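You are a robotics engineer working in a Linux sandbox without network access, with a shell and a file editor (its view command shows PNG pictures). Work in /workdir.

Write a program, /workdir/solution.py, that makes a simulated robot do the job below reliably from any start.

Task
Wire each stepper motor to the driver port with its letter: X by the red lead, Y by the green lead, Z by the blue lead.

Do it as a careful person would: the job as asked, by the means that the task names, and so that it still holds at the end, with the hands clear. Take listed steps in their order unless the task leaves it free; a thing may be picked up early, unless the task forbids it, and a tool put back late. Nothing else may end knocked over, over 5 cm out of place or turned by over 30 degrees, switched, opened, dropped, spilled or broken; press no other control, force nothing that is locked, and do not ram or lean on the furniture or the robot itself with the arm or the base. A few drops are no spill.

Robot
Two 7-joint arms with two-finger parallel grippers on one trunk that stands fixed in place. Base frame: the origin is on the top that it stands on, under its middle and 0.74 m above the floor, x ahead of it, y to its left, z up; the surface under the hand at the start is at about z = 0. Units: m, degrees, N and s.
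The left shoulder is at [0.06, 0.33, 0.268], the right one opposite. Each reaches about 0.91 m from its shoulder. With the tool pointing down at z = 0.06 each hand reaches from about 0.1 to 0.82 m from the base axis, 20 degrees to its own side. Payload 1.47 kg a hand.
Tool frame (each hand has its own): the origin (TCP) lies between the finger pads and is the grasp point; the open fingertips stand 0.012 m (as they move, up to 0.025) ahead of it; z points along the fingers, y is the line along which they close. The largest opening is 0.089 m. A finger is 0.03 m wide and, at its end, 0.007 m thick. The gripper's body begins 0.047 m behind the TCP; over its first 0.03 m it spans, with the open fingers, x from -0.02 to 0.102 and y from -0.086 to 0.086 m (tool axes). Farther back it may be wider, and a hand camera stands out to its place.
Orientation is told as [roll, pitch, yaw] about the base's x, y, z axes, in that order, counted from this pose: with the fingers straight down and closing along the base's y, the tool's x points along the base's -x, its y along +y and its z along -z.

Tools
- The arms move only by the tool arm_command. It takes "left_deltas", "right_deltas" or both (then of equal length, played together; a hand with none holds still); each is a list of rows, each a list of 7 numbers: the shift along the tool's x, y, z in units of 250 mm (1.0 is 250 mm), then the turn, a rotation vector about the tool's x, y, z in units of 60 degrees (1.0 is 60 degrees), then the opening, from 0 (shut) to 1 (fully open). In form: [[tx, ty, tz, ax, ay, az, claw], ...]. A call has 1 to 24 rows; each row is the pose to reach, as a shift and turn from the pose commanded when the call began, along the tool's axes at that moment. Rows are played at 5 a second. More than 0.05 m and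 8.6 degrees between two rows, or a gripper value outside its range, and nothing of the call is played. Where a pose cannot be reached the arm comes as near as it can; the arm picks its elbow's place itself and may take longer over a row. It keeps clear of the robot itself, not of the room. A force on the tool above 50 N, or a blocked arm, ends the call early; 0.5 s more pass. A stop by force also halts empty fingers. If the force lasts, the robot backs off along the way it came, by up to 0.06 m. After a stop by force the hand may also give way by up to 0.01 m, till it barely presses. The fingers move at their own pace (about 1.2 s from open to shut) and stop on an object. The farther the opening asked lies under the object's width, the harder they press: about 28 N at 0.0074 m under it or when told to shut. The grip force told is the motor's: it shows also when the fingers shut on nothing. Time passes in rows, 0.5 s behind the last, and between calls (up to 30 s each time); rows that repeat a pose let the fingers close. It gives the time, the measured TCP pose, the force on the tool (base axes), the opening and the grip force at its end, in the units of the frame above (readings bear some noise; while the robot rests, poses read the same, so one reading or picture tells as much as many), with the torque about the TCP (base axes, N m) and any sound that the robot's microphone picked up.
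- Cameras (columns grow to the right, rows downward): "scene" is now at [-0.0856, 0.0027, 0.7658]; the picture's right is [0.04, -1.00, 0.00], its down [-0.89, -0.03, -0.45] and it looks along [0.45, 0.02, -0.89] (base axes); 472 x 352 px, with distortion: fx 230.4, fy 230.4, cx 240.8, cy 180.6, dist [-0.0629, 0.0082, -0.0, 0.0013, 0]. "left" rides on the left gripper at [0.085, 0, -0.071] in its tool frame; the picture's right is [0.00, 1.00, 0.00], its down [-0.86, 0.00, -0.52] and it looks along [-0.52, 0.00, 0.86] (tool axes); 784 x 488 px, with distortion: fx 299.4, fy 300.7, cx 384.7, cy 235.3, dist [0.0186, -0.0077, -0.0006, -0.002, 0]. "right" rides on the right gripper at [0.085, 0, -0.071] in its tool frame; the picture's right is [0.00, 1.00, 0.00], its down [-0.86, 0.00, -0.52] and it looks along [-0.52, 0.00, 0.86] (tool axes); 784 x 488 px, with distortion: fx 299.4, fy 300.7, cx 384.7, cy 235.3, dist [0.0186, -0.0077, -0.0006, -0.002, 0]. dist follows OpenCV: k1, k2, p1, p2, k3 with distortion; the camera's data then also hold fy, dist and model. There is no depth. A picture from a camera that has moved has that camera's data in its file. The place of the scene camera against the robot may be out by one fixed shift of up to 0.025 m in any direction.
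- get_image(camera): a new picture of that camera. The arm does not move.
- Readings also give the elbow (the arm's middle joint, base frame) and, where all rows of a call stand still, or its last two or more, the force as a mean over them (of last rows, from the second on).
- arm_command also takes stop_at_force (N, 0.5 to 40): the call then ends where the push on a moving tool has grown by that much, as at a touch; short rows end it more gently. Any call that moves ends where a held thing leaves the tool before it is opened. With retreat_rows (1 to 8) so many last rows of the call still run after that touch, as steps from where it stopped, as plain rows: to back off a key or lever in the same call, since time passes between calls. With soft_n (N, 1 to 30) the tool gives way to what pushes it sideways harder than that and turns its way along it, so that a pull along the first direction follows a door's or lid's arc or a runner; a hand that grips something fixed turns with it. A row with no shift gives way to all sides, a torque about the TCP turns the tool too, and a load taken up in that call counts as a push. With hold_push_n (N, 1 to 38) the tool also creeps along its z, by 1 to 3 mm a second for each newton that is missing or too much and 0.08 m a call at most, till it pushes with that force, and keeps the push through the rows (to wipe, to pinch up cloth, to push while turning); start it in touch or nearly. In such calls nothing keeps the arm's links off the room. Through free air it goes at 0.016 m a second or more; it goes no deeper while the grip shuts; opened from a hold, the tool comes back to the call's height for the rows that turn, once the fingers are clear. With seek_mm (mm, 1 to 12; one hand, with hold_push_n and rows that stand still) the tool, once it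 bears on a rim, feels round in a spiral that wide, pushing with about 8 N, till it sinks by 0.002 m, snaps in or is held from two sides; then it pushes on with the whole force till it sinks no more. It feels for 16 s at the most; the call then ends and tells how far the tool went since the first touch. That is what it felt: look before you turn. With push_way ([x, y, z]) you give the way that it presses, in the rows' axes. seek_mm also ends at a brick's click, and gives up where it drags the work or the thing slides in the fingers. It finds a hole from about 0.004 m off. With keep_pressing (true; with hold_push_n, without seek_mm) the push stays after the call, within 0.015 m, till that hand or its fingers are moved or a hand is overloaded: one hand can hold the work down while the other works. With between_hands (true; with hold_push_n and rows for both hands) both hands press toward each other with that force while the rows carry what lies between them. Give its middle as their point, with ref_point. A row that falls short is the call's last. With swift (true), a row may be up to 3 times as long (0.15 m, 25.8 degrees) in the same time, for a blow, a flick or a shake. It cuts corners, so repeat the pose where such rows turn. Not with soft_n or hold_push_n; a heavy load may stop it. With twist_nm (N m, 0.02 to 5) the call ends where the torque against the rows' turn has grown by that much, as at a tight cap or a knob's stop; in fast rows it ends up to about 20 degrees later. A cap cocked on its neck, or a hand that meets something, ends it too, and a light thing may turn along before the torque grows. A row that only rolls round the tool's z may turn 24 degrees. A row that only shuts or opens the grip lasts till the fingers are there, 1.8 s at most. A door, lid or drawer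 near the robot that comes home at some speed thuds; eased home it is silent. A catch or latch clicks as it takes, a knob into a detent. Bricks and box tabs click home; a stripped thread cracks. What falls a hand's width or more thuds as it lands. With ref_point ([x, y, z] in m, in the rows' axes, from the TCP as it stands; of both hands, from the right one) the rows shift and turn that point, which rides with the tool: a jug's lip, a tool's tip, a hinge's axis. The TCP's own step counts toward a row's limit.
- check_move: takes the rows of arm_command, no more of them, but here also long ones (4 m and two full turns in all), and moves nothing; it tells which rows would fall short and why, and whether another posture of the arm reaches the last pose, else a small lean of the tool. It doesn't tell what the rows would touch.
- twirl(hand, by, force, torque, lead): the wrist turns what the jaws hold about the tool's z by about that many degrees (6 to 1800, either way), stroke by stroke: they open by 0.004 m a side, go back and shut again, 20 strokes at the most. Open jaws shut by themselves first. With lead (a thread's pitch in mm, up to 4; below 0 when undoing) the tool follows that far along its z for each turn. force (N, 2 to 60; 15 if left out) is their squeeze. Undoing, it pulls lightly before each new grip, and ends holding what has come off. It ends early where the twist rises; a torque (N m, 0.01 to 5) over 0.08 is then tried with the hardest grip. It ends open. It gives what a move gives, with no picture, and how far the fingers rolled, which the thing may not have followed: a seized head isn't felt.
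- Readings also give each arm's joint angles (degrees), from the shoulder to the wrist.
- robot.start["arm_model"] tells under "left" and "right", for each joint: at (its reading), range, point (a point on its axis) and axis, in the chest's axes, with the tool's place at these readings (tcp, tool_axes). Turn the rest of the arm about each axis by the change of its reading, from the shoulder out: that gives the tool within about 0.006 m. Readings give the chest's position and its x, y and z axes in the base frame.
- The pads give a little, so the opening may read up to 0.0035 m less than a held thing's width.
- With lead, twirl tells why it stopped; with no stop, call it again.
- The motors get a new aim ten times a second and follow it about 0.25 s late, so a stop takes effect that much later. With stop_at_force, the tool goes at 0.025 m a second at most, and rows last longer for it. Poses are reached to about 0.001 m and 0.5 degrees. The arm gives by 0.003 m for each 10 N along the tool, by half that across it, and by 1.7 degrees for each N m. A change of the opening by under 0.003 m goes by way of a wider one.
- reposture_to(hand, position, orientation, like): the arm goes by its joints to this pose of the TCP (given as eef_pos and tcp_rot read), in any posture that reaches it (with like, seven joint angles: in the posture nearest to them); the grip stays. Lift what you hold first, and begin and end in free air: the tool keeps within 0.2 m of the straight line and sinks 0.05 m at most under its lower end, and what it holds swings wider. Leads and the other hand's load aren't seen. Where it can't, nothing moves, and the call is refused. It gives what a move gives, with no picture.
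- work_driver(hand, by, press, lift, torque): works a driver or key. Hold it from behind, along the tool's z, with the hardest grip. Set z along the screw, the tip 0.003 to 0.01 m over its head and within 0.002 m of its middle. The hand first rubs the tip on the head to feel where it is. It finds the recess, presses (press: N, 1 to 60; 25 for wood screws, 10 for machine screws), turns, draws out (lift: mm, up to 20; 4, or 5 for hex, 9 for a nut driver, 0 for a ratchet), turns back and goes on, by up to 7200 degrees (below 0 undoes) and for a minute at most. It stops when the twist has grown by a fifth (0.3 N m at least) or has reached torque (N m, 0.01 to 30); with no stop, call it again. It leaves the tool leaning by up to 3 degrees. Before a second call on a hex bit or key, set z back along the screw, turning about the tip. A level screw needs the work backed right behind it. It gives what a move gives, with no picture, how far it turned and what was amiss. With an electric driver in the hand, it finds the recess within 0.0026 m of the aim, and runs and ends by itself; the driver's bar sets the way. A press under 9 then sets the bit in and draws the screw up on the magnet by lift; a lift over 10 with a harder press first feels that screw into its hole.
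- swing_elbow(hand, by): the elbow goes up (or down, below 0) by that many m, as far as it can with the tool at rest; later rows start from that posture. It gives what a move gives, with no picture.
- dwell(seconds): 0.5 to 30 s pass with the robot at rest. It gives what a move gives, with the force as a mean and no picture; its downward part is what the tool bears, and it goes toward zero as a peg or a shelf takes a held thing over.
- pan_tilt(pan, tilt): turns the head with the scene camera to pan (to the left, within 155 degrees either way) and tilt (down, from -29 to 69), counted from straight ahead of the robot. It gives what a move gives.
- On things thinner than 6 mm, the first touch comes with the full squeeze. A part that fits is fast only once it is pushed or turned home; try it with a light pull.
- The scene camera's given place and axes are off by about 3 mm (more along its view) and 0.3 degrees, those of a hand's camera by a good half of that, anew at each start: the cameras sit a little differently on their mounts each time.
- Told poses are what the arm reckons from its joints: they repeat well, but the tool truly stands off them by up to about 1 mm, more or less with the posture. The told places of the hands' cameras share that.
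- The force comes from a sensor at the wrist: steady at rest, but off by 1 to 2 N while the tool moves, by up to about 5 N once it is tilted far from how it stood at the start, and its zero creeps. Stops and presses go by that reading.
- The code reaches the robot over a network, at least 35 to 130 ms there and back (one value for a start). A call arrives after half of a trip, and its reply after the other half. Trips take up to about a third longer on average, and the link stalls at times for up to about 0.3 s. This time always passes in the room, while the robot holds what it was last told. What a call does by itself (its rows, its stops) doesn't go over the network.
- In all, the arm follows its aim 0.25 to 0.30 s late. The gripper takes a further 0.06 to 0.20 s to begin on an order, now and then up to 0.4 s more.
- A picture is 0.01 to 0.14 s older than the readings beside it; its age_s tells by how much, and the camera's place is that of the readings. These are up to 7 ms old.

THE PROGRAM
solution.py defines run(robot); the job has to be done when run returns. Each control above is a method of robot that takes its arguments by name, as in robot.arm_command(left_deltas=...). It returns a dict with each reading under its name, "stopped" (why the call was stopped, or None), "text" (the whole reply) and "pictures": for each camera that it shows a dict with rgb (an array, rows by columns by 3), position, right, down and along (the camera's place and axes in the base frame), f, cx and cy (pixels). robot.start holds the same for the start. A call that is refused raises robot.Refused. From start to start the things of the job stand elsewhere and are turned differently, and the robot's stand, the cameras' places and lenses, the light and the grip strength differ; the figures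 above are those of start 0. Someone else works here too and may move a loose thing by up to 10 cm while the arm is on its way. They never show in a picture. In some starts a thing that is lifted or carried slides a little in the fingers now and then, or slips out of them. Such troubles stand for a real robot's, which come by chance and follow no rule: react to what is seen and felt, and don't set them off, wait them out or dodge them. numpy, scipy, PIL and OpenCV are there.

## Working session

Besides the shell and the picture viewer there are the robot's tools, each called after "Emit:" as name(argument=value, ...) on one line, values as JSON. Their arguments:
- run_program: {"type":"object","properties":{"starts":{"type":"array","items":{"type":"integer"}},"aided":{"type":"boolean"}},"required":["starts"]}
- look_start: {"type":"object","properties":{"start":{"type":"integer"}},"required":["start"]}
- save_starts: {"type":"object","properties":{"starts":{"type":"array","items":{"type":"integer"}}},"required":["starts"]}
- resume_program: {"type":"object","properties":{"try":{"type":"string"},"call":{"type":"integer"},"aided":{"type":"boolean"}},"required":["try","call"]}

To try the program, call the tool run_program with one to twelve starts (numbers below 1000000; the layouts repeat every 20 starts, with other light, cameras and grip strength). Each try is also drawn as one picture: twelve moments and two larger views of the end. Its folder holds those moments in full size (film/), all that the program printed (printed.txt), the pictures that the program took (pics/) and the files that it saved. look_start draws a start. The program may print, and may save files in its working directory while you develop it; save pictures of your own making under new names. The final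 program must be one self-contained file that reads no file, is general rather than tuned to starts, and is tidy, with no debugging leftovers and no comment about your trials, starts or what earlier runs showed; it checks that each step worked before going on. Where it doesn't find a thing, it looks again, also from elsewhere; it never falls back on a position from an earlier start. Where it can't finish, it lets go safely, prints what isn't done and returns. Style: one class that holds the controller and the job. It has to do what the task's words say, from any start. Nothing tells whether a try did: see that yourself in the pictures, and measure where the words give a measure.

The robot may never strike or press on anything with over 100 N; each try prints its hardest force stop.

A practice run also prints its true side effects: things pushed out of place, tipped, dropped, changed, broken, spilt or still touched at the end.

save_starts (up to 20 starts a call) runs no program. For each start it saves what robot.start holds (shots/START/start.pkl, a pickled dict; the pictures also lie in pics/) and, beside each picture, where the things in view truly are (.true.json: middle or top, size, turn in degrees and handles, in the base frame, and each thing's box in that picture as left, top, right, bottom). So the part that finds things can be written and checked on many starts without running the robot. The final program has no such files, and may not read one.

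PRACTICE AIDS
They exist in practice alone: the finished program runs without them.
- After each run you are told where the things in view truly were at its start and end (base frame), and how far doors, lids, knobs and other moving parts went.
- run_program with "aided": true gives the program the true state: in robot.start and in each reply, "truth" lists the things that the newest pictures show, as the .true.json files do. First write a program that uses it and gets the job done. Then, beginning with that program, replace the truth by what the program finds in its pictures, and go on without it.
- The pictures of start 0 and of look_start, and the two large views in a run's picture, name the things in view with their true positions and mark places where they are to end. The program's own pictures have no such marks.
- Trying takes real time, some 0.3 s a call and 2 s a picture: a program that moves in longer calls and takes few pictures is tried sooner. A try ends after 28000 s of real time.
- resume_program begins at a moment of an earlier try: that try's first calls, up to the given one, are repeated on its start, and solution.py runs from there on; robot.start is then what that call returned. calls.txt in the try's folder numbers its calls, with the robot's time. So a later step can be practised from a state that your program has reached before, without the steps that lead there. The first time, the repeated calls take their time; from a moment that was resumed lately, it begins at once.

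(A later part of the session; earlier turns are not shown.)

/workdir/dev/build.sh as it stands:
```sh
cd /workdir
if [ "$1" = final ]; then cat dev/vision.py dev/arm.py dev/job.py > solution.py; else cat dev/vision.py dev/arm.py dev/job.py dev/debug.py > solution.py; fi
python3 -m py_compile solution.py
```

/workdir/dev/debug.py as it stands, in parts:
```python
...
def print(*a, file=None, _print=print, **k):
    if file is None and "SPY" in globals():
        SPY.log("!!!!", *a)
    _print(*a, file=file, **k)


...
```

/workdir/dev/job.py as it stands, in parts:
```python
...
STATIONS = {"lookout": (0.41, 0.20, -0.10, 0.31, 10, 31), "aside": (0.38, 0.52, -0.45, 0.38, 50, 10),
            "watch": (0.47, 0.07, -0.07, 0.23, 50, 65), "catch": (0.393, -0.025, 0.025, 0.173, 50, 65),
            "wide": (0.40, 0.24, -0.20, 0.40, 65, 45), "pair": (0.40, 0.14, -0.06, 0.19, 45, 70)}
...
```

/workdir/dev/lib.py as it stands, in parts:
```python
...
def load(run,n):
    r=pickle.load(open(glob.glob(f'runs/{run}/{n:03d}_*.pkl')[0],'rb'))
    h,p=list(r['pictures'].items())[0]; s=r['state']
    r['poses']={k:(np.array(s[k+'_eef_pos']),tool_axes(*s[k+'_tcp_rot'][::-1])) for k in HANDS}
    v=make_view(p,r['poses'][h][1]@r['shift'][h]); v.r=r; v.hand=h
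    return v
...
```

```bash
cd /workdir; cat dev/t11.py; cat dev/lib.py; cat dev/lg.sh; cat dev/pk.py; sed -i 's/"watch": (0.47, 0.07, -0.07, 0.23, 50, 65), "catch": (0.393, -0.025, 0.025, 0.173, 50, 65)/"watch": (0.46, 0.08, -0.08, 0.23, 56, 65), "catch": (0.393, -0.025, 0.025, 0.173, 56, 65)/' dev/job.py; sh dev/build.sh; ls
```

```text
exec(open('dev/lib.py').read())
from types import SimpleNamespace as N
np.set_printoptions(precision=0)
W=Wiring(N(start=pickle.load(open('shots/0/start.pkl','rb'))))
for h,s in HANDS.items():
    A=W.arms[h]
    print(h,'spot',catch_spot(h)*1000)
    for names in (['lookout'],['aside'],['watch','catch','pair'],['pair','wide']):
        print(h,names,postures(A,[station(h,n) for n in names])[:2])
    way=[hanging(h,130),hanging(h,90),station(h,'wide'),station(h,'pair')]
    print('down',postures(A,way)[:3])
    q=postures(A,way)[0][1]
    print('holder',[(y,round(follow(A,q,[hanging(h,130),hanging(h,(130+y)/2),hanging(h,y)]))) for y in range(30,241,15)])
    q=postures(A,[station(h,n) for n in ['watch','catch','pair']])[0][1]
    out=[]
    for yaw in range(0,111,15):
        g=station(h,'catch')[0],tool_axes(yaw*s,65)
        out.append((yaw,round(follow(A,q,[station(h,'watch')]+[backed(g,*o) for o in AIR_VIEWS]+[g,station(h,'pair')]))))
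    print('taker',out)
t0=time.time()
for st in range(20):
    T=json.load(open(f'shots/{st}/pics/000_scene.true.json'))['things']; out=[]
    for col in ('red','green','blue'):
        for t in [t for t in T if t['name']==col+' plug']:
            hd=(t['yaw']+270)%360-180; g=(np.array(t['centre'])-.017*level(hd)[0]+UP*.021,tool_axes(hd,-10)); o=''
            for h in HANDS:
                way=[shifted(g,.28*UP),g,shifted(g,.32*UP)]
                o+=f' {h[0]}'+'/'.join(f'{most_spare(W.arms[h],way+on):2.0f}' for on in W.ways_up(h)+[[]])
            out.append(f"{col[0]}{hd:4.0f}{o}")
    print(st,' | '.join(out))
print(time.time()-t0)
import pickle,glob,sys,time,json,re
exec(open('dev/vision.py').read()); exec(open('dev/arm.py').read()); exec(open('dev/job.py').read())
np.set_printoptions(precision=1,suppress=True,linewidth=200)
def load(run,n):
    r=pickle.load(open(glob.glob(f'runs/{run}/{n:03d}_*.pkl')[0],'rb'))
    h,p=list(r['pictures'].items())[0]; s=r['state']
    r['poses']={k:(np.array(s[k+'_eef_pos']),tool_axes(*s[k+'_tcp_rot'][::-1])) for k in HANDS}
    v=make_view(p,r['poses'][h][1]@r['shift'][h]); v.r=r; v.hand=h
    return v
def crop(v,place,axes=None,half=45,k=4,mask=None,parts=None):
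    c=project(v,place-(0 if axes is None else 0.011*axes[:,0]))
    M=np.array([[k,0,k*(half-c[0])],[0,k,k*(half-c[1])]])
    src=v.rgb[:,:,::-1] if mask is None else np.dstack([colour_mask(v,mask)*255]*3)
    im=np.ascontiguousarray(np.uint8(np.clip(cv2.warpAffine(np.ascontiguousarray(src),M,(2*half*k,)*2,flags=cv2.INTER_CUBIC),0,255)))
    if axes is not None:
        for part in parts or (BODY,TIP,RELIEF):
            q=(project(v,place+part@axes.T)-c+half)*k
            cv2.polylines(im,[np.int32(cv2.convexHull(q.astype(np.float32))*8)],True,(0,255,255),1,cv2.LINE_AA,3)
    return im
def sheet(ims,cols,out='view/a.png'):
    ims=list(ims)
    while len(ims)%cols: ims.append(ims[0]*0)
    cv2.imwrite(out,np.vstack([np.hstack(ims[i:i+cols]) for i in range(0,len(ims),cols)]))
def tplugs(v,colour): return [t for t in v.r.get('truth') or [] if t['name']==colour+' plug']
# compact log view: run [pattern]
sed -E 's/ +/ /g; s/\[ /[/g; s/ \]/]/g; s/the force on the tool changed.*( t[0-9.]+)$/FORCE\1/; s/it sank and bears.*(HEARD.*)$/sank \1/; s/.stop_at_force./saf/; s/.hold_push_n./push/' /workdir/runs/$1/log.txt | grep -E "${2:-.}" | cut -c1-${3:-210}
import sys,cv2,numpy as np,pickle
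out=sys.argv[1]; cols=int(sys.argv[2]); k=float(sys.argv[3]); ims=[]
for f in sys.argv[4:]:
    r=pickle.load(open(f,'rb')); p=list(r['pictures'].values())[0]
    im=np.ascontiguousarray(cv2.resize(p['rgb'],None,fx=k,fy=k,interpolation=cv2.INTER_AREA)[:,:,::-1])
    cv2.putText(im,f[5:-4],(5,15),0,0.5,(0,255,255),1); ims.append(im)
while len(ims)%cols: ims.append(ims[0]*0)
cv2.imwrite(out,np.vstack([np.hstack(ims[i:i+cols]) for i in range(0,len(ims),cols)]))
__pycache__
dev
pics
runs
shots
solution.py
start0
view
```

Emit:
run_program(starts=[100,101,102,103,104,105,106,107,108,109,110,111], aided=true)

```text
start 100: the program ran to its end; ended at 200 s after 194 calls; force stops 0; side effects: mt green b is still touched; mt green is still touched; picture: runs/018_start100/film.png
truly, at the start (base frame, m): red motor lead middle [0.287, -0.31, 0.003]; red plug middle [0.383, -0.227, 0.007], turned -61.0 degrees; red plug middle [0.408, -0.273, 0.007], turned -61.0 degrees; green motor lead middle [0.274, 0.045, 0.036]; green plug middle [0.343, -0.047, 0.007], turned -176.0 degrees; green plug middle [0.29, -0.055, 0.008], turned -173.0 degrees; blue motor lead middle [0.255, 0.358, 0.003]; blue plug middle [0.382, 0.359, 0.007], turned -101.0 degrees; blue plug middle [0.372, 0.308, 0.007], turned -101.0 degrees; stepper driver unit middle [0.287, 0.078, 0.017], turned 91.0 degrees; dry box hood middle [0.235, -0.41, 0.1], turned 165.0 degrees; motor test rig middle [0.198, 0.069, 0.036], turned 89.0 degrees; humidity gauge middle [0.42, -0.415, 0.01], turned 90.0 degrees
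truly, at the end (base frame, m): red motor lead middle [0.287, -0.31, 0.003]; red plug middle [0.383, -0.227, 0.007], turned -61.0 degrees; red plug middle [0.408, -0.273, 0.007], turned -61.0 degrees; green motor lead middle [0.218, 0.015, 0.133]; green plug middle [0.189, -0.029, 0.046], turned 89.0 degrees; green plug middle [0.31, 0.057, 0.095], turned -89.0 degrees; blue motor lead middle [0.255, 0.358, 0.003]; blue plug middle [0.382, 0.359, 0.007], turned -101.0 degrees; blue plug middle [0.372, 0.308, 0.007], turned -101.0 degrees; stepper driver unit middle [0.287, 0.078, 0.017], turned 91.0 degrees; motor test rig middle [0.198, 0.069, 0.036], turned 89.0 degrees; dry box hood middle [0.235, -0.407, 0.1], turned 166.0 degrees; humidity gauge middle [0.42, -0.415, 0.01], turned 90.0 degrees
Setback: a move was stopped.
Setback: a move was stopped.
Setback: the plug did not snap home.
Setback: the driver's Y label is not where it was.
Setback: the driver's Y label is not where it was.
Setback: the driver's Y label is not where it was.

start 101: the program ran to its end; ended at 193 s after 211 calls; force stops 0; side effects: db hood was pushed out of place; mt green a is still touched; mt green is still touched; picture: runs/018_start101/film.png
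truly, at the start (base frame, m): red motor lead middle [0.303, -0.223, 0.003]; red plug middle [0.43, -0.228, 0.007], turned -104.0 degrees; red plug middle [0.417, -0.279, 0.007], turned -104.0 degrees; green motor lead middle [0.343, 0.016, 0.003]; green plug middle [0.366, -0.094, 0.007], turned -160.0 degrees; green plug middle [0.317, -0.111, 0.007], turned -160.0 degrees; blue motor lead middle [0.267, 0.407, 0.003]; blue plug middle [0.389, 0.371, 0.007], turned -118.0 degrees; blue plug middle [0.364, 0.325, 0.007], turned -118.0 degrees; humidity gauge middle [0.42, -0.415, 0.01], turned 90.0 degrees; dry box hood middle [0.235, -0.41, 0.1], turned 165.0 degrees; stepper driver unit middle [0.286, 0.043, 0.017], turned 87.0 degrees; motor test rig middle [0.198, 0.056, 0.036], turned 90.0 degrees; desiccant pod middle [0.415, -0.505, 0.009], turned 90.0 degrees
truly, at the end (base frame, m): red motor lead middle [0.303, -0.222, 0.003]; red plug middle [0.43, -0.228, 0.007], turned -104.0 degrees; red plug middle [0.416, -0.279, 0.007], turned -105.0 degrees; green motor lead middle [0.31, 0.103, 0.143]; green plug middle [0.283, 0.024, 0.111], turned -94.0 degrees; green plug middle [0.224, 0.032, 0.059], turned -84.0 degrees; blue motor lead middle [0.249, 0.1, 0.157]; blue plug middle [0.28, 0.065, 0.04], turned -93.0 degrees; blue plug middle [0.221, 0.155, 0.057], turned -90.0 degrees; stepper driver unit middle [0.286, 0.044, 0.017], turned 87.0 degrees; motor test rig middle [0.223, 0.127, 0.045], turned 90.0 degrees; dry box hood middle [0.246, -0.329, 0.1], turned -143.0 degrees
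Setback: the plug did not snap home.
Setback: a pose is out of reach.
Setback: a pose is out of reach.
Setback: a pose is out of reach.
Setback: a pose is out of reach.
Setback: a pose is out of reach.

start 102: the program ran to its end; ended at 383 s after 342 calls; force stops 0; side effects: db hood was pushed out of place; mt green a is still touched; mt green b is still touched; picture: runs/018_start102/film.png
truly, at the start (base frame, m): red motor lead middle [0.184, -0.162, 0.003]; red plug middle [0.306, -0.196, 0.007], turned -117.0 degrees; red plug middle [0.282, -0.242, 0.007], turned -117.0 degrees; green motor lead middle [0.404, 0.192, 0.003]; green plug middle [0.416, 0.064, 0.007], turned 174.0 degrees; green plug middle [0.364, 0.071, 0.007], turned 174.0 degrees; blue motor lead middle [0.308, 0.323, 0.003]; blue plug middle [0.437, 0.302, 0.007], turned -110.0 degrees; blue plug middle [0.404, 0.239, 0.007], turned -118.0 degrees; stepper driver unit middle [0.297, 0.076, 0.017], turned 93.0 degrees; motor test rig middle [0.195, 0.076, 0.036], turned 87.0 degrees; dry box hood middle [0.235, -0.41, 0.1], turned 165.0 degrees; humidity gauge middle [0.42, -0.415, 0.01], turned 90.0 degrees
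truly, at the end (base frame, m): red motor lead middle [0.184, -0.162, 0.003]; red plug middle [0.306, -0.196, 0.007], turned -117.0 degrees; red plug middle [0.282, -0.242, 0.007], turned -117.0 degrees; green motor lead middle [0.278, 0.044, 0.185]; green plug middle [0.181, -0.026, 0.096], turned -90.0 degrees; green plug middle [0.364, 0.14, 0.13], turned -50.0 degrees; blue motor lead middle [0.201, 0.127, 0.139]; blue plug middle [0.288, 0.095, 0.04], turned -87.0 degrees; blue plug middle [0.19, 0.103, 0.046], turned -93.0 degrees; motor test rig middle [0.195, 0.076, 0.036], turned 87.0 degrees; stepper driver unit middle [0.297, 0.074, 0.017], turned 93.0 degrees; dry box hood middle [0.235, -0.351, 0.1], turned -158.0 degrees
Setback: a plug slipped out of the fingers.
Setback: the motor's Z label is not where it was.
Setback: the plug did not snap home.
Setback: the plug did not snap home.
Setback: the plug did not snap home.
Setback: the plug did not snap home.

start 103: the program ran to its end; ended at 112 s after 140 calls; force stops 0; side effects: mt blue a is still touched; picture: runs/018_start103/film.png
truly, at the start (base frame, m): red motor lead middle [0.256, -0.129, 0.003]; red plug middle [0.383, -0.1, 0.007], turned -108.0 degrees; red plug middle [0.367, -0.149, 0.007], turned -108.0 degrees; green motor lead middle [0.396, 0.091, 0.003]; green plug middle [0.456, -0.021, 0.007], turned -164.0 degrees; green plug middle [0.406, -0.036, 0.007], turned -164.0 degrees; blue motor lead middle [0.333, 0.349, 0.003]; blue plug middle [0.455, 0.313, 0.007], turned -118.0 degrees; blue plug middle [0.43, 0.267, 0.007], turned -118.0 degrees; stepper driver unit middle [0.297, 0.081, 0.017], turned 93.0 degrees; motor test rig middle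 [0.194, 0.076, 0.036], turned 87.0 degrees; dry box hood middle [0.235, -0.41, 0.1], turned 165.0 degrees; humidity gauge middle [0.42, -0.415, 0.01], turned 90.0 degrees
truly, at the end (base frame, m): red motor lead middle [0.256, -0.129, 0.003]; red plug middle [0.383, -0.1, 0.007], turned -108.0 degrees; red plug middle [0.367, -0.149, 0.007], turned -108.0 degrees; green motor lead middle [0.396, 0.091, 0.003]; green plug middle [0.456, -0.021, 0.007], turned -164.0 degrees; green plug middle [0.406, -0.036, 0.007], turned -164.0 degrees; blue motor lead middle [0.201, 0.101, 0.181]; blue plug middle [0.29, 0.103, 0.097], turned -87.0 degrees; blue plug middle [0.188, 0.104, 0.046], turned -92.0 degrees; stepper driver unit middle [0.297, 0.081, 0.017], turned 93.0 degrees; motor test rig middle [0.194, 0.076, 0.036], turned 87.0 degrees; dry box hood middle [0.235, -0.41, 0.1], turned 165.0 degrees; humidity gauge middle [0.42, -0.415, 0.01], turned 90.0 degrees
Setback: the driver's Z label is not where it was.
Setback: the driver's Z label is not where it was.
Setback: the driver's Z label is not where it was.
Setback: the driver's Z label is not where it was.
Setback: the driver's Z label is not where it was.
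Setback: the driver's Z label is not where it was.

start 104: the program ran to its end; ended at 88 s after 104 calls; force stops 0; side effects: mt blue b is still touched; picture: runs/018_start104/film.png
truly, at the start (base frame, m): red motor lead middle [0.201, -0.167, 0.003]; red plug middle [0.326, -0.203, 0.007], turned -126.0 degrees; red plug middle [0.295, -0.245, 0.007], turned -126.0 degrees; green motor lead middle [0.387, 0.099, 0.003]; green plug middle [0.453, -0.009, 0.007], turned -160.0 degrees; green plug middle [0.404, -0.027, 0.007], turned -160.0 degrees; blue motor lead middle [0.269, 0.273, 0.003]; blue plug middle [0.374, 0.298, 0.007], turned -64.0 degrees; blue plug middle [0.397, 0.251, 0.007], turned -64.0 degrees; stepper driver unit middle [0.29, 0.065, 0.017], turned 90.0 degrees; dry box hood middle [0.235, -0.41, 0.1], turned 165.0 degrees; humidity gauge middle [0.42, -0.415, 0.01], turned 90.0 degrees; motor test rig middle [0.189, 0.073, 0.036], turned 85.0 degrees
truly, at the end (base frame, m): red motor lead middle [0.201, -0.167, 0.003]; red plug middle [0.326, -0.203, 0.007], turned -126.0 degrees; red plug middle [0.295, -0.245, 0.007], turned -126.0 degrees; green motor lead middle [0.387, 0.099, 0.003]; green plug middle [0.453, -0.009, 0.007], turned -160.0 degrees; green plug middle [0.404, -0.027, 0.007], turned -160.0 degrees; blue motor lead middle [0.205, 0.152, 0.151]; blue plug middle [0.185, 0.101, 0.046], turned -96.0 degrees; blue plug middle [0.282, 0.086, 0.094], turned -91.0 degrees; stepper driver unit middle [0.29, 0.065, 0.017], turned 90.0 degrees; motor test rig middle [0.189, 0.073, 0.036], turned 85.0 degrees
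Setback: the driver's Z label is not where it was.
Setback: a pose is out of reach.
Setback: a pose is out of reach.
Setback: a pose is out of reach.
Setback: a pose is out of reach.
Setback: a pose is out of reach.

start 105: the program ran to its end; ended at 103 s after 109 calls; force stops 0; side effects: none; picture: runs/018_start105/film.png
truly, at the start (base frame, m): red motor lead middle [0.237, -0.21, 0.003]; red plug middle [0.352, -0.157, 0.007], turned -77.0 degrees; red plug middle [0.364, -0.207, 0.007], turned -77.0 degrees; green motor lead middle [0.381, 0.027, 0.003]; green plug middle [0.441, -0.074, 0.007], turned -147.0 degrees; green plug middle [0.398, -0.102, 0.007], turned -147.0 degrees; blue motor lead middle [0.274, 0.246, 0.003]; blue plug middle [0.369, 0.262, 0.007], turned -58.0 degrees; blue plug middle [0.396, 0.218, 0.007], turned -58.0 degrees; stepper driver unit middle [0.304, 0.057, 0.017], turned 84.0 degrees; dry box hood middle [0.235, -0.41, 0.1], turned 165.0 degrees; motor test rig middle [0.205, 0.054, 0.036], turned 91.0 degrees; humidity gauge middle [0.42, -0.415, 0.01], turned 90.0 degrees
truly, at the end (base frame, m): red motor lead middle [0.237, -0.21, 0.003]; red plug middle [0.352, -0.157, 0.007], turned -77.0 degrees; red plug middle [0.364, -0.207, 0.007], turned -77.0 degrees; green motor lead middle [0.381, 0.027, 0.003]; green plug middle [0.441, -0.074, 0.007], turned -147.0 degrees; green plug middle [0.398, -0.102, 0.007], turned -147.0 degrees; blue motor lead middle [0.268, 0.135, 0.084]; blue plug middle [0.3, 0.079, 0.04], turned -97.0 degrees; blue plug middle [0.197, 0.081, 0.046], turned -88.0 degrees; stepper driver unit middle [0.304, 0.057, 0.017], turned 84.0 degrees; motor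 test rig middle [0.205, 0.054, 0.036], turned 91.0 degrees
Setback: a pose is out of reach.
Setback: a pose is out of reach.
Setback: a pose is out of reach.
Setback: a pose is out of reach.
Setback: a pose is out of reach.
Setback: a pose is out of reach.

start 106: the program ran to its end; ended at 97 s after 119 calls; force stops 0; side effects: mt blue b is still touched; picture: runs/018_start106/film.png
truly, at the start (base frame, m): red motor lead middle [0.179, -0.205, 0.003]; red plug middle [0.303, -0.182, 0.007], turned -91.0 degrees; red plug middle [0.302, -0.234, 0.007], turned -91.0 degrees; green motor lead middle [0.459, 0.059, 0.003]; green plug middle [0.43, -0.065, 0.007], turned 155.0 degrees; green plug middle [0.383, -0.043, 0.007], turned 155.0 degrees; blue motor lead middle [0.293, 0.261, 0.003]; blue plug middle [0.413, 0.266, 0.007], turned -88.0 degrees; blue plug middle [0.415, 0.214, 0.007], turned -88.0 degrees; stepper driver unit middle [0.296, 0.065, 0.017], turned 89.0 degrees; motor test rig middle [0.193, 0.065, 0.036], turned 85.0 degrees; dry box hood middle [0.235, -0.41, 0.1], turned 165.0 degrees; humidity gauge middle [0.42, -0.415, 0.01], turned 90.0 degrees
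truly, at the end (base frame, m): red motor lead middle [0.179, -0.205, 0.003]; red plug middle [0.303, -0.182, 0.007], turned -91.0 degrees; red plug middle [0.302, -0.234, 0.007], turned -91.0 degrees; green motor lead middle [0.459, 0.059, 0.003]; green plug middle [0.43, -0.065, 0.007], turned 155.0 degrees; green plug middle [0.383, -0.043, 0.007], turned 155.0 degrees; blue motor lead middle [0.242, 0.127, 0.178]; blue plug middle [0.188, 0.092, 0.046], turned -94.0 degrees; blue plug middle [0.359, 0.073, 0.127], turned -116.0 degrees; stepper driver unit middle [0.296, 0.065, 0.017], turned 89.0 degrees; motor test rig middle [0.193, 0.065, 0.036], turned 85.0 degrees
Setback: a pose is out of reach.
Setback: a pose is out of reach.
Setback: a pose is out of reach.
Setback: a pose is out of reach.
Setback: a pose is out of reach.
Setback: a pose is out of reach.

start 107: the program ran to its end; ended at 118 s after 139 calls; force stops 0; side effects: mt blue b is still touched; picture: runs/018_start107/film.png
truly, at the start (base frame, m): red motor lead middle [0.297, -0.155, 0.003]; red plug middle [0.425, -0.142, 0.007], turned -102.0 degrees; red plug middle [0.415, -0.193, 0.007], turned -102.0 degrees; green motor lead middle [0.377, 0.064, 0.003]; green plug middle [0.43, -0.039, 0.007], turned -148.0 degrees; green plug middle [0.386, -0.067, 0.007], turned -148.0 degrees; blue motor lead middle [0.29, 0.292, 0.003]; blue plug middle [0.4, 0.341, 0.007], turned -67.0 degrees; blue plug middle [0.42, 0.293, 0.007], turned -67.0 degrees; stepper driver unit middle [0.307, 0.076, 0.017], turned 85.0 degrees; dry box hood middle [0.235, -0.41, 0.1], turned 165.0 degrees; humidity gauge middle [0.42, -0.415, 0.01], turned 90.0 degrees; motor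 test rig middle [0.199, 0.068, 0.036], turned 90.0 degrees; desiccant pod middle [0.415, -0.505, 0.009], turned 90.0 degrees
truly, at the end (base frame, m): red motor lead middle [0.297, -0.155, 0.003]; red plug middle [0.425, -0.142, 0.007], turned -102.0 degrees; red plug middle [0.415, -0.193, 0.007], turned -102.0 degrees; green motor lead middle [0.377, 0.062, 0.003]; green plug middle [0.43, -0.041, 0.007], turned -145.0 degrees; green plug middle [0.386, -0.067, 0.007], turned -148.0 degrees; blue motor lead middle [0.256, 0.102, 0.093]; blue plug middle [0.193, 0.095, 0.046], turned -90.0 degrees; blue plug middle [0.301, 0.098, 0.093], turned -95.0 degrees; stepper driver unit middle [0.307, 0.076, 0.017], turned 85.0 degrees; motor test rig middle [0.199, 0.068, 0.036], turned 90.0 degrees; dry box hood middle [0.235, -0.41, 0.1], turned 165.0 degrees
Setback: the driver's Z label is not where it was.
Setback: the driver's Z label is not where it was.
Setback: the driver's Z label is not where it was.
Setback: the driver's Z label is not where it was.
Setback: the driver's Z label is not where it was.
Setback: the driver's Z label is not where it was.

start 108: the program ran to its end; ended at 409 s after 406 calls; force stops 0; side effects: none; picture: runs/018_start108/film.png
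truly, at the start (base frame, m): red motor lead middle [0.261, -0.198, 0.003]; red plug middle [0.351, -0.109, 0.007], turned -57.0 degrees; red plug middle [0.379, -0.152, 0.007], turned -57.0 degrees; green motor lead middle [0.493, 0.203, 0.003]; green plug middle [0.464, 0.079, 0.007], turned 155.0 degrees; green plug middle [0.417, 0.101, 0.007], turned 155.0 degrees; blue motor lead middle [0.29, 0.292, 0.003]; blue plug middle [0.415, 0.312, 0.007], turned -93.0 degrees; blue plug middle [0.412, 0.26, 0.007], turned -93.0 degrees; stepper driver unit middle [0.29, 0.065, 0.017], turned 90.0 degrees; motor test rig middle [0.198, 0.047, 0.036], turned 88.0 degrees; dry box hood middle [0.235, -0.41, 0.1], turned 165.0 degrees; humidity gauge middle [0.42, -0.415, 0.01], turned 90.0 degrees
truly, at the end (base frame, m): red motor lead middle [0.213, 0.091, 0.149]; red plug middle [0.196, 0.199, 0.046], turned -91.0 degrees; red plug middle [0.283, 0.002, 0.04], turned -90.0 degrees; green motor lead middle [0.209, 0.015, 0.155]; green plug middle [0.283, 0.044, 0.04], turned -88.0 degrees; green plug middle [0.187, -0.051, 0.046], turned -92.0 degrees; blue motor lead middle [0.25, 0.069, 0.093]; blue plug middle [0.191, 0.074, 0.046], turned -92.0 degrees; blue plug middle [0.283, 0.086, 0.04], turned -90.0 degrees; stepper driver unit middle [0.29, 0.065, 0.017], turned 90.0 degrees; motor test rig middle [0.198, 0.047, 0.036], turned 88.0 degrees; dry box hood middle [0.235, -0.41, 0.1], turned 165.0 degrees; humidity gauge middle [0.42, -0.415, 0.01], turned 90.0 degrees
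Setback: the blue plug is not where it was expected.
Setback: the motor's Z label is not where it was.
Setback: the motor's Z label is not where it was.

start 109: the program ran to its end; ended at 196 s after 221 calls; force stops 0; side effects: db hood was pushed out of place; mt green b is still touched; picture: runs/018_start109/film.png
truly, at the start (base frame, m): red motor lead middle [0.184, -0.237, 0.003]; red plug middle [0.311, -0.238, 0.007], turned -102.0 degrees; red plug middle [0.3, -0.289, 0.007], turned -102.0 degrees; green motor lead middle [0.483, 0.092, 0.003]; green plug middle [0.46, -0.033, 0.007], turned 158.0 degrees; green plug middle [0.412, -0.013, 0.007], turned 158.0 degrees; blue motor lead middle [0.333, 0.249, 0.003]; blue plug middle [0.437, 0.321, 0.007], turned -67.0 degrees; blue plug middle [0.457, 0.273, 0.007], turned -67.0 degrees; stepper driver unit middle [0.29, 0.064, 0.017], turned 87.0 degrees; dry box hood middle [0.235, -0.41, 0.1], turned 165.0 degrees; motor test rig middle [0.183, 0.066, 0.036], turned 93.0 degrees; humidity gauge middle [0.42, -0.415, 0.01], turned 90.0 degrees
truly, at the end (base frame, m): red motor lead middle [0.179, -0.221, 0.003]; red plug middle [0.304, -0.203, 0.007], turned -90.0 degrees; red plug middle [0.299, -0.219, 0.007], turned -79.0 degrees; green motor lead middle [0.188, 0.012, 0.184]; green plug middle [0.18, -0.032, 0.046], turned -87.0 degrees; green plug middle [0.285, 0.042, 0.123], turned -93.0 degrees; blue motor lead middle [0.218, 0.06, 0.073]; blue plug middle [0.175, 0.093, 0.046], turned -88.0 degrees; blue plug middle [0.283, 0.085, 0.04], turned -92.0 degrees; stepper driver unit middle [0.29, 0.064, 0.017], turned 87.0 degrees; motor test rig middle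 [0.183, 0.066, 0.036], turned 93.0 degrees; dry box hood middle [0.249, -0.309, 0.1], turned -134.0 degrees
Setback: the blue plug is not where it was expected.
Setback: the plug did not snap home.
Setback: a pose is out of reach.
Setback: a pose is out of reach.
Setback: a pose is out of reach.
Setback: a pose is out of reach.

start 110: the program ran to its end; ended at 183 s after 188 calls; force stops 0; side effects: mt blue b is still touched; picture: runs/018_start110/film.png
truly, at the start (base frame, m): red motor lead middle [0.302, -0.168, 0.003]; red plug middle [0.426, -0.195, 0.007], turned -114.0 degrees; red plug middle [0.405, -0.243, 0.007], turned -114.0 degrees; green motor lead middle [0.386, 0.181, 0.003]; green plug middle [0.461, 0.079, 0.007], turned -155.0 degrees; green plug middle [0.414, 0.057, 0.007], turned -155.0 degrees; blue motor lead middle [0.257, 0.294, 0.003]; blue plug middle [0.36, 0.34, 0.007], turned -58.0 degrees; blue plug middle [0.388, 0.296, 0.007], turned -58.0 degrees; stepper driver unit middle [0.293, 0.084, 0.017], turned 95.0 degrees; motor test rig middle [0.196, 0.077, 0.036], turned 89.0 degrees; dry box hood middle [0.235, -0.41, 0.1], turned 165.0 degrees; humidity gauge middle [0.42, -0.415, 0.01], turned 90.0 degrees
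truly, at the end (base frame, m): red motor lead middle [0.302, -0.168, 0.003]; red plug middle [0.426, -0.195, 0.007], turned -114.0 degrees; red plug middle [0.405, -0.243, 0.007], turned -114.0 degrees; green motor lead middle [0.386, 0.181, 0.003]; green plug middle [0.461, 0.079, 0.007], turned -155.0 degrees; green plug middle [0.414, 0.057, 0.007], turned -155.0 degrees; blue motor lead middle [0.245, 0.115, 0.091]; blue plug middle [0.19, 0.105, 0.046], turned -91.0 degrees; blue plug middle [0.281, 0.105, 0.085], turned -84.0 degrees; stepper driver unit middle [0.293, 0.084, 0.017], turned 95.0 degrees; motor test rig middle [0.196, 0.077, 0.036], turned 89.0 degrees; dry box hood middle [0.235, -0.41, 0.1], turned 165.0 degrees; humidity gauge middle [0.42, -0.415, 0.01], turned 90.0 degrees
Setback: the plug did not snap home.
Setback: the plug did not snap home.
Setback: the driver's Z label is not where it was.
Setback: the plug did not snap home.
Setback: the plug did not snap home.
Setback: the plug did not snap home.

start 111: the program ran to its end; ended at 104 s after 119 calls; force stops 0; side effects: mt blue b is still touched; picture: runs/018_start111/film.png
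truly, at the start (base frame, m): red motor lead middle [0.326, -0.18, 0.003]; red plug middle [0.439, -0.123, 0.007], turned -75.0 degrees; red plug middle [0.452, -0.174, 0.007], turned -75.0 degrees; green motor lead middle [0.411, 0.088, 0.003]; green plug middle [0.444, -0.035, 0.007], turned -177.0 degrees; green plug middle [0.392, -0.038, 0.007], turned -177.0 degrees; blue motor lead middle [0.262, 0.264, 0.003]; blue plug middle [0.367, 0.254, 0.007], turned -80.0 degrees; blue plug middle [0.376, 0.203, 0.007], turned -80.0 degrees; stepper driver unit middle [0.306, 0.082, 0.017], turned 96.0 degrees; motor test rig middle [0.207, 0.073, 0.036], turned 90.0 degrees; dry box hood middle [0.235, -0.41, 0.1], turned 165.0 degrees; humidity gauge middle [0.42, -0.415, 0.01], turned 90.0 degrees
truly, at the end (base frame, m): red motor lead middle [0.326, -0.18, 0.003]; red plug middle [0.439, -0.123, 0.007], turned -75.0 degrees; red plug middle [0.452, -0.174, 0.007], turned -75.0 degrees; green motor lead middle [0.411, 0.088, 0.003]; green plug middle [0.444, -0.035, 0.007], turned -177.0 degrees; green plug middle [0.392, -0.038, 0.007], turned -177.0 degrees; blue motor lead middle [0.259, 0.159, 0.156]; blue plug middle [0.2, 0.1, 0.046], turned -90.0 degrees; blue plug middle [0.37, 0.09, 0.128], turned -115.0 degrees; stepper driver unit middle [0.306, 0.082, 0.017], turned 96.0 degrees; motor test rig middle [0.207, 0.073, 0.036], turned 90.0 degrees
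Setback: a pose is out of reach.
Setback: a pose is out of reach.
Setback: a pose is out of reach.
Setback: a pose is out of reach.
Setback: a pose is out of reach.
Setback: a pose is out of reach.
```

```bash
cd /workdir; for s in 104 105 106 111; do echo "== $s"; sh dev/lg.sh 018_start$s 'CHECK|REFUSED|!!' 330 | head -4; done; echo; sh dev/lg.sh 018_start106 '.' 230 | tail -42 | head -34
```

```text
== 104
35 catch>hang>travel reposture_to REFUSED it found no way there; nothing moved
36 catch>hang>travel reposture_to REFUSED it found no way there; nothing moved
!!!! Setback: the driver's Z label is not where it was.
100 withdraw CHECK right hand would fall short: row 5, 6 (row 5: the arm is stretched; short by 0.02 m and 0.0 degrees; no clear posture reaches the last pose from here; it does with the tool turned by [5.0, 0.0, -30.0] degrees about the base axes)
== 105
104 insert>open_and_back_off CHECK right hand would fall short: row 1, 2, 3, 4 (row 1: joint 1 at its end (1 is at the shoulder); short by 0.009 m and 0.0 degrees; another posture of the arm reaches the last pose)
!!!! Setback: a pose is out of reach.
105 withdraw CHECK right hand would fall short: row 1, 2, 3, 4, 5, 6 (row 1: joint 1 at its end (1 is at the shoulder); short by 0.01 m and 0.0 degrees; no clear posture reaches the last pose from here; it does with the tool turned by [5.0, -1.0, -30.0] degrees about the base ax
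!!!! Setback: a pose is out of reach.
== 106
94 insert CHECK right hand would fall short: row 4 (row 4: joint 1 at its end (1 is at the shoulder); short by 0.014 m and 5.0 degrees; another posture of the arm reaches the last pose)
!!!! Setback: a pose is out of reach.
99 insert CHECK right hand would fall short: row 4 (row 4: joint 1 at its end (1 is at the shoulder); short by 0.014 m and 5.0 degrees; another posture of the arm reaches the last pose)
!!!! Setback: a pose is out of reach.
== 111
94 insert CHECK right hand would fall short: row 3, 4, 5 (row 3: joint 1 at its end (1 is at the shoulder); short by 0.01 m and 5.0 degrees; another posture of the arm reaches the last pose)
!!!! Setback: a pose is out of reach.
99 insert CHECK right hand would fall short: row 3, 4, 5 (row 3: joint 1 at its end (1 is at the shoulder); short by 0.011 m and 5.0 degrees; another posture of the arm reaches the last pose)
!!!! Setback: a pose is out of reach.

103 insert>approach PIC 20 left
 held right true-believed(tool mm) [-0.5 0.2 -0.5] tilt 16 believed 15.5
 find_row YZX [208.6 91. 38.5] yaw -4.5 s0.95
 find_row YZX [208. 88.8 38.5] yaw -4.5 s0.95
 find_row None
 find_row XYZE [317.1 64.4 34.5] yaw -0.6 s0.97
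104 insert CHECK right hand would fall short: row 4 (row 4: joint 1 at its end (1 is at the shoulder); short by 0.013 m and 5.0 degrees; another posture of the arm reaches the last pose)
!!!! Setback: a pose is out of reach.
106 insert>approach r [371.2 65.2 149.6] [0 65 -25] F[0.9 -1.7 -0.5] g14.9 j[164 -61 -115 93 6 80 -112] | l [372.6 255.1 151.1] [0 65 40] F[0. 0.3 0.7] g26.0 j[-70 50 69 117 0 91 -126] t92.2
107 insert>approach PIC 21 right
 held right true-believed(tool mm) [-0.1 0.5 -1.2] tilt 15 believed 14.8
108 insert>approach PIC 22 left
 held right true-believed(tool mm) [-0.1 0.5 -1.2] tilt 15 believed 14.8
 find_row YZX [208.7 90.9 38.5] yaw -4.4 s0.95
 find_row YZX [208.2 89. 38.5] yaw -4.5 s0.94
 find_row None
 find_row XYZE [317.2 64.9 34.5] yaw -0.5 s0.97
109 insert CHECK right hand would fall short: row 4 (row 4: joint 1 at its end (1 is at the shoulder); short by 0.014 m and 5.0 degrees; another posture of the arm reaches the last pose)
!!!! Setback: a pose is out of reach.
111 insert>approach r [372.5 66.1 150.4] [-1 65 -25] F[0.6 -1.6 -0.5] g14.9 j[165 -62 -116 92 6 80 -112] | l [371.9 255.7 149.2] [0 65 40] F[-0.1 0.1 0.5] g26.0 j[-69 50 69 117 0 92 -127] t94.0
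112 insert>approach PIC 23 right
 held right true-believed(tool mm) [0.2 -0.2 -1.3] tilt 16 believed 15.1
113 insert>approach PIC 24 left
 held right true-believed(tool mm) [0.2 -0.2 -1.3] tilt 16 believed 15.1
 find_row YZX [208.9 90.9 38.5] yaw -4.4 s0.95
 find_row YZX [208.2 89.2 38.5] yaw -4.5 s0.94
 find_row None
 find_row XYZE [317.2 65. 34.5] yaw -0.5 s0.97
114 insert CHECK right hand would fall short: row 4 (row 4: joint 1 at its end (1 is at the shoulder); short by 0.014 m and 5.0 degrees; another posture of the arm reaches the last pose)
!!!! Setback: a pose is out of reach.
116 insert>approach r [372.2 66. 149.5] [0 65 -25] F[0.5 -1.6 -0.6] g14.9 j[164 -62 -115 93 6 80 -112] | l [372. 255.9 150.6] [1 65 41] F[-0.2 -0.1 0.9] g26.0 j[-70 49 69 117 0 91 -126] t95.7
117 insert>approach PIC 25 right
 held right true-believed(tool mm) [0.4 0.2 -0.3] tilt 15 believed 14.8
118 insert>approach PIC 26 left
```

```bash
cd /workdir; for s in 103 107 100; do echo "== $s"; sh dev/lg.sh 018_start$s 'find_label|held|!!|PIC.*' 200 | tail -22 | head -14; done
```

```text
== 103
119 insert>approach PIC 25 left
 held left true-believed(tool mm) [-0.4 -0.1 -0.4] tilt 18 believed 14.7
122 insert PIC 26 left
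 held left true-believed(tool mm) [0.6 0.5 0.6] tilt 3 believed 0.2
 find_label [-5.6 -1.5 0.] s0.49 X0.50 Y0.64 Z0.48 E0.45
!!!! Setback: the driver's Z label is not where it was.
127 insert>approach PIC 27 right
 held left true-believed(tool mm) [-0.1 0.6 -0.2] tilt 21 believed 14.9
128 insert>approach PIC 28 left
 held left true-believed(tool mm) [-0.1 0.6 -0.2] tilt 21 believed 14.9
131 insert PIC 29 left
 held left true-believed(tool mm) [0.4 0.2 -0.3] tilt 6 believed 0.1
 find_label [-4.1 -1.8 0.] s0.52 X0.62 Y0.68 Z0.70 E0.52
!!!! Setback: the driver's Z label is not where it was.
== 107
118 insert>approach PIC 25 left
 held left true-believed(tool mm) [-2.8 0.2 -0.4] tilt 20 believed 14.9
121 insert PIC 26 left
 held left true-believed(tool mm) [-2.5 -0.5 -0.3] tilt 6 believed 0.1
 find_label [1.3 -0. 0.] s0.52 X0.68 Y0.65 Z0.96 E0.71
!!!! Setback: the driver's Z label is not where it was.
126 insert>approach PIC 27 right
 held left true-believed(tool mm) [-2.6 -0.1 0.6] tilt 20 believed 14.8
127 insert>approach PIC 28 left
 held left true-believed(tool mm) [-2.6 -0.1 0.6] tilt 20 believed 14.8
130 insert PIC 29 left
 held left true-believed(tool mm) [-2.3 -0.7 -0.2] tilt 6 believed 0.3
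 find_label [-3.4 0.7 0.] s0.48 X0.41 Y0.59 Z0.48 E0.45
!!!! Setback: the driver's Z label is not where it was.
== 100
159 insert PIC 26 left
 held left true-believed(tool mm) [-9.5 -0.6 -26.9] tilt 26 believed 0.4
 find_label [1.7 -0.1 0.] s0.60 X0.03 Y0.30 Z0.25 E0.21
165 insert>push_home l [306.5 60.5 62.7] [-4 75 -4] F[0.4 0.4 1.5] g14.4 j[43 51 -19 91 37 114 -171] {push: 16, 'seek_mm': 4} stopped in row 8 (left hand): it sank and bears again, or is held from two
!!!! Setback: the plug did not snap home.
172 insert>approach PIC 27 right
173 insert>approach PIC 28 left
176 insert PIC 29 left
 find_label [1.9 0.4 0.] s0.54 X0.02 Y0.21 Z0.18 E0.13
!!!! Setback: the driver's Y label is not where it was.
181 insert>approach PIC 30 right
182 insert>approach PIC 31 left
185 insert PIC 32 left
 held left true-believed(tool mm) [-9.6 -0.3 -28.4] tilt 31 believed 0.3
```

```bash
cd /workdir; ls runs/018_start103 | head -50; python3 dev/pk.py view/a.png 2 1 runs/018_start103/024_*.pkl runs/018_start103/025_*.pkl runs/018_start103/026_*.pkl runs/018_start107/026_*.pkl
```

```text
001_survey_r.pkl
002_survey_l.pkl
003_pick_l.pkl
004_pick_l.pkl
005_pick_l.pkl
006_catch_r.pkl
007_catch_r.pkl
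008_catch_r.pkl
009_catch_r.pkl
010_catch_r.pkl
011_insert_r.pkl
012_insert_l.pkl
013_insert_r.pkl
014_insert_r.pkl
015_insert_r.pkl
016_insert_l.pkl
017_insert_l.pkl
018_insert_r.pkl
019_insert_l.pkl
020_insert_l.pkl
021_insert_r.pkl
022_insert_l.pkl
023_insert_l.pkl
024_insert_r.pkl
025_insert_l.pkl
026_insert_l.pkl
027_insert_r.pkl
028_insert_l.pkl
029_insert_l.pkl
030_insert_r.pkl
031_insert_l.pkl
032_insert_l.pkl
calls.txt
film
film.png
log.txt
pics
printed.txt
solution.py
```

View /workdir/view/a.png

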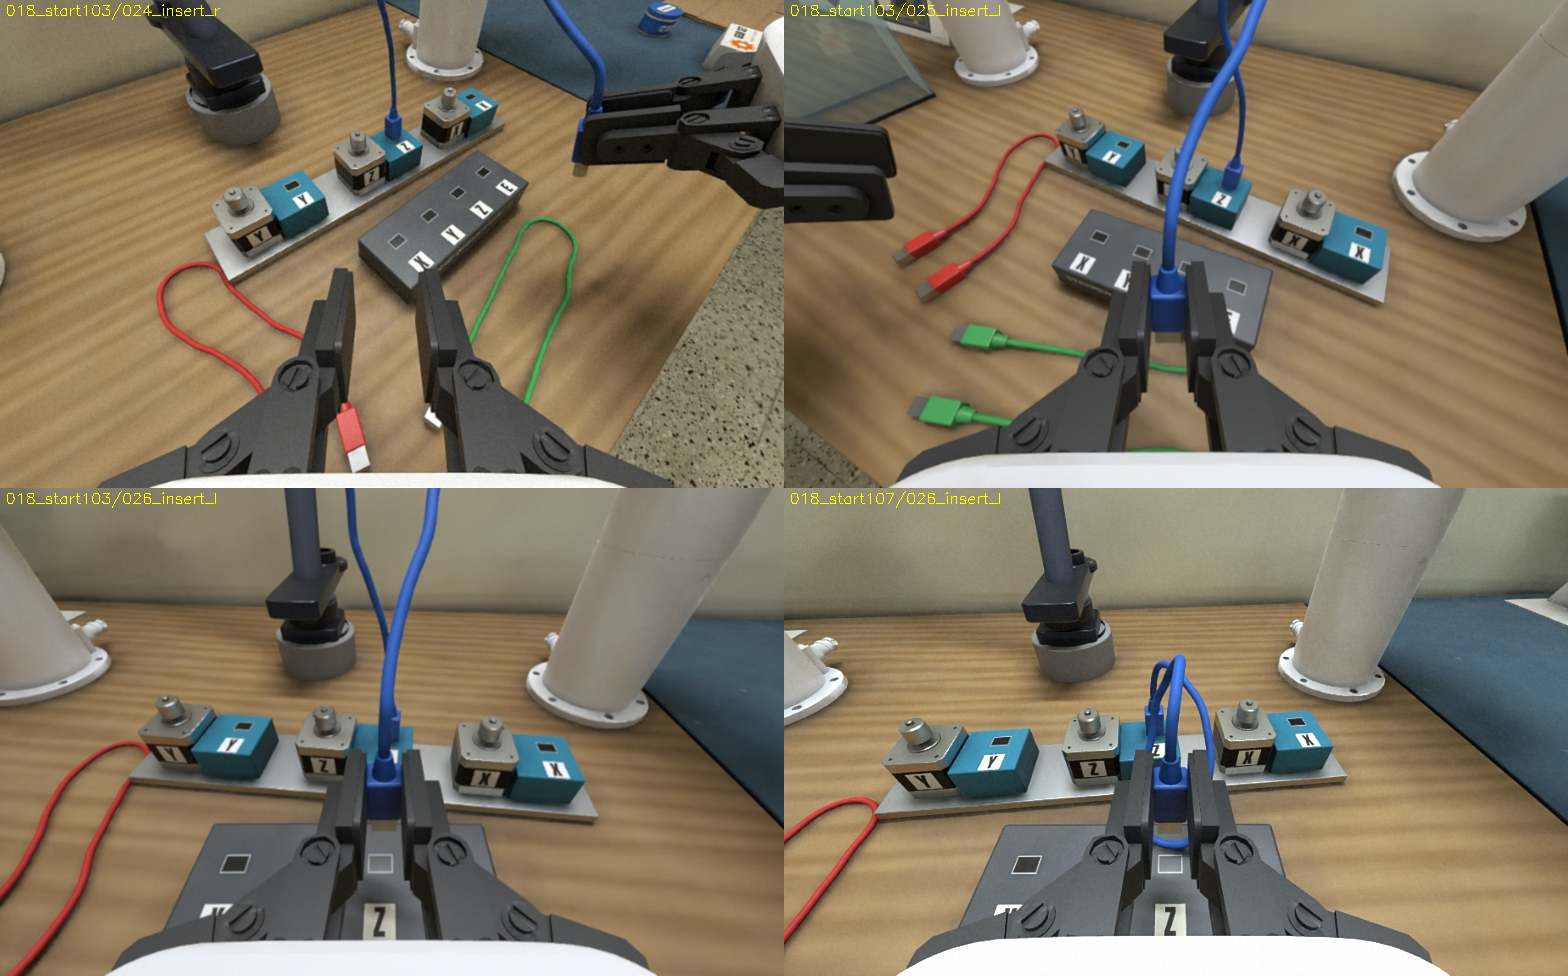

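```bash
cd /workdir; sh dev/lg.sh 018_start106 ' [rl] \[' 230 | sed -E 's/F\[[^]]*\] //g' | head -48; python3 -c "
import pickle,numpy as np
s=pickle.load(open('shots/0/start.pkl','rb'))
for h in ('left','right'):
    m=s['arm_model'][h]
    print(h); print(np.round(m['range'])); print(np.round(m['point'],3)); print(np.round(m['axis'],2)); print(m['at'])
"
```

```text
3 survey>travel r [410.7 -99.5 311.] [0 31 -10] g88.8 j[55 11 -36 92 21 106 -151] t1.8
5 survey>travel reposture_to l [410.5 200.4 310.8] [0 31 10] g88.8 j[-63 27 91 99 -6 104 -135] t5.4
10 pick>travel l [379.3 520. 380.4] [0 10 50] g88.8 j[-121 41 120 100 -28 107 -129] t12.0
13 pick>travel r [395.8 212.7 309.] [0 -10 5] g31.6 j[78 32 -26 64 6 80 -130] t14.6
15 pick r [433.1 127.1 154.6] [0 -10 5] g31.6 j[77 24 -27 102 5 48 -136] t16.7
18 pick r [421.3 254.3 153.6] [0 -10 5] g31.6 j[74 45 -22 68 8 63 -129] t18.5
21 pick r [387.6 212.6 79.] [0 -10 6] g31.6 j[80 39 -23 92 9 45 -129] t20.1
24 pick r [396.7 213.3 43.4] [0 -10 3] g31.6 j[78 44 -22 90 10 43 -127] t22.5
26 pick r [396.1 212.3 27.6] [0 -10 3] g31.6 j[78 45 -22 90 10 41 -127] {saf: 6} t24.0
27 pick>close_on>set_fingers r [396.1 212.4 27.8] [0 -10 3] g15.1 j[78 45 -22 90 10 41 -127] t25.6
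29 pick r [397.5 213.6 348.2] [0 -10 6] g15.1 j[75 34 -25 53 6 87 -130] t29.0
32 catch>travel l [379.8 519.9 380.1] [0 10 50] g32.4 j[-121 41 120 100 -28 107 -128] t30.6
35 catch>hang>travel r [399.2 -115.2 530.5] [0 27 -80] g15.1 j[67 -15 -39 84 15 99 -68] t33.8
37 catch>hang r [334.2 -96.7 531.3] [0 27 -130] g15.1 j[48 -34 -6 106 0 80 -7] t35.9
40 catch>travel l [459.1 179.4 280.8] [0 65 56] g32.4 j[-67 48 82 106 14 86 -106] t38.9
42 catch l [410.5 112.9 230.4] [-1 65 55] g32.4 j[-68 47 84 122 16 70 -110] t40.4
45 catch l [510.3 46.4 229.9] [0 65 56] g32.4 j[-40 55 71 96 12 73 -103] t42.1
48 catch l [459.8 80.1 229.8] [0 65 56] g32.4 j[-54 50 77 111 15 71 -106] t44.8
50 catch>present r [377.8 -131.5 515.5] [0 27 -70] g14.9 j[71 -20 -41 88 13 101 -75] t47.2
53 catch l [385. 69.8 222.] [10 65 64] g32.4 j[-62 46 84 125 19 66 -106] t51.1
56 catch l [492. -6.1 211.1] [10 65 64] g32.4 j[-33 56 69 96 13 69 -100] t53.1
59 catch l [421.6 10.5 204.3] [9 65 63] g32.4 j[-45 50 76 115 17 62 -103] t54.5
62 catch l [418. -11.2 196.] [9 64 60] g32.4 j[-40 51 73 113 15 62 -103] t56.7
64 catch l [401.1 -32.3 182.8] [8 64 59] g32.4 j[-37 52 73 115 16 57 -103] t58.0
65 catch>close_on>set_fingers l [401.2 -32.2 182.8] [7 64 58] g15.1 j[-38 52 73 115 16 57 -104] t59.6
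67 catch r [386.4 -117. 501.3] [0 27 -90] g14.9 j[65 -26 -31 99 8 87 -55] | l [392.7 -25.1 173.3] [-1 65 56] g15.1 j[-43 52 76 123 18 49 -108] t60.9
69 catch r [398.9 -199.3 399.4] [-1 45 -65] g14.9 j[76 -33 -60 111 15 91 -94] | l [400.2 140.7 190.3] [0 70 46] g15.1 j[-59 54 74 115 10 82 -115] t63.1
71 catch r [401.8 -60.4 190.6] [1 70 -44] g14.9 j[132 -50 -109 114 18 75 -117] t66.0
73 insert>approach r [372.2 -80.3 149.7] [-1 65 -41] g14.9 j[131 -49 -110 119 12 73 -119] | l [373. 109.7 149.8] [1 65 26] g15.1 j[-43 57 69 107 0 89 -119] t67.5
77 insert l [198.7 90.7 122.1] [0 65 -5] g15.1 j[-34 56 74 127 -7 87 -123] t70.8
80 insert>push_home l [200. 91.6 90.2] [0 65 -5] g15.1 j[-32 59 69 127 -10 84 -124] {saf: 8} t73.0
82 insert>push_home l [200. 91.6 72.6] [0 65 -5] g15.1 j[-30 60 67 126 -11 82 -125] {saf: 5} stopped in row 11 (left hand): FORCE t76.0
83 insert>push_home l [199.7 91.3 67.1] [0 66 -5] g15.1 j[-29 61 66 126 -12 82 -125] {push: 16} HEARD snap t78.2
84 insert>open_and_back_off>set_fingers l [199.7 91.2 67.1] [0 65 -5] g26.0 j[-29 61 66 126 -12 82 -125] t79.8
86 insert>open_and_back_off l [245. 87.5 83.3] [0 65 -5] g26.0 j[-27 61 66 116 -11 90 -126] t81.3
89 insert l [373. 111.2 180.7] [0 64 26] g26.0 j[-44 54 71 107 2 91 -118] t83.5
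91 insert>approach r [373.3 66.7 150.4] [-1 65 -25] g14.9 j[165 -62 -116 92 6 81 -112] | l [373.4 254.6 149.7] [0 65 40] g26.0 j[-69 50 69 116 0 92 -126] t86.2
96 insert>approach r [372.4 65.2 149.3] [0 65 -25] g14.9 j[164 -61 -116 93 6 80 -112] | l [372.7 256.8 149.9] [0 65 40] g26.0 j[-70 49 69 117 0 92 -127] t88.7
101 insert>approach r [372.5 66.5 150.5] [0 64 -25] g14.9 j[165 -61 -116 92 6 80 -112] | l [371.5 256.7 149.2] [0 65 40] g26.0 j[-70 50 69 117 0 91 -127] t90.5
106 insert>approach r [371.2 65.2 149.6] [0 65 -25] g14.9 j[164 -61 -115 93 6 80 -112] | l [372.6 255.1 151.1] [0 65 40] g26.0 j[-70 50 69 117 0 91 -126] t92.2
111 insert>approach r [372.5 66.1 150.4] [-1 65 -25] g14.9 j[165 -62 -116 92 6 80 -112] | l [371.9 255.7 149.2] [0 65 40] g26.0 j[-69 50 69 117 0 92 -127] t94.0
116 insert>approach r [372.2 66. 149.5] [0 65 -25] g14.9 j[164 -62 -115 93 6 80 -112] | l [372. 255.9 150.6] [1 65 41] g26.0 j[-70 49 69 117 0 91 -126] t95.7
left
[[-175.  175.]
 [-116.  118.]
 [-175.  175.]
 [  -3.  181.]
 [-175.  175.]
 [ -95.  178.]
 [-175.  175.]]
[[0.06  0.33  0.   ]
 [0.06  0.33  0.   ]
 [0.069 0.515 0.227]
 [0.109 0.487 0.248]
 [0.364 0.262 0.334]
 [0.364 0.262 0.334]
 [0.415 0.206 0.237]]
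[[ 0.    0.   -1.  ]
 [ 1.   -0.05  0.  ]
 [-0.03 -0.63 -0.77]
 [ 0.66  0.57 -0.49]
 [-0.67  0.74 -0.05]
 [ 0.74  0.67 -0.  ]
 [ 0.    0.    1.  ]]
[92.91, -39.26, -50.57, 113.83, -29.3, 93.16, -132.15]
right
[[-175.  175.]
 [-116.  118.]
 [-175.  175.]
 [  -3.  181.]
 [-175.  175.]
 [ -95.  178.]
 [-175.  175.]]
[[ 0.06  -0.33   0.   ]
 [ 0.06  -0.33   0.   ]
 [ 0.007 -0.389  0.282]
 [ 0.047 -0.358  0.296]
 [ 0.322 -0.14   0.288]
 [ 0.322 -0.14   0.288]
 [ 0.38  -0.092  0.191]]
[[ 0.    0.    1.  ]
 [-0.75  0.67  0.  ]
 [-0.18 -0.2   0.96]
 [-0.62  0.78  0.05]
 [ 0.75  0.61 -0.24]
 [-0.63  0.78 -0.  ]
 [ 0.   -0.   -1.  ]]
[48.17, -15.75, -10.07, 119.51, -2.82, 76.03, -140.87]
```

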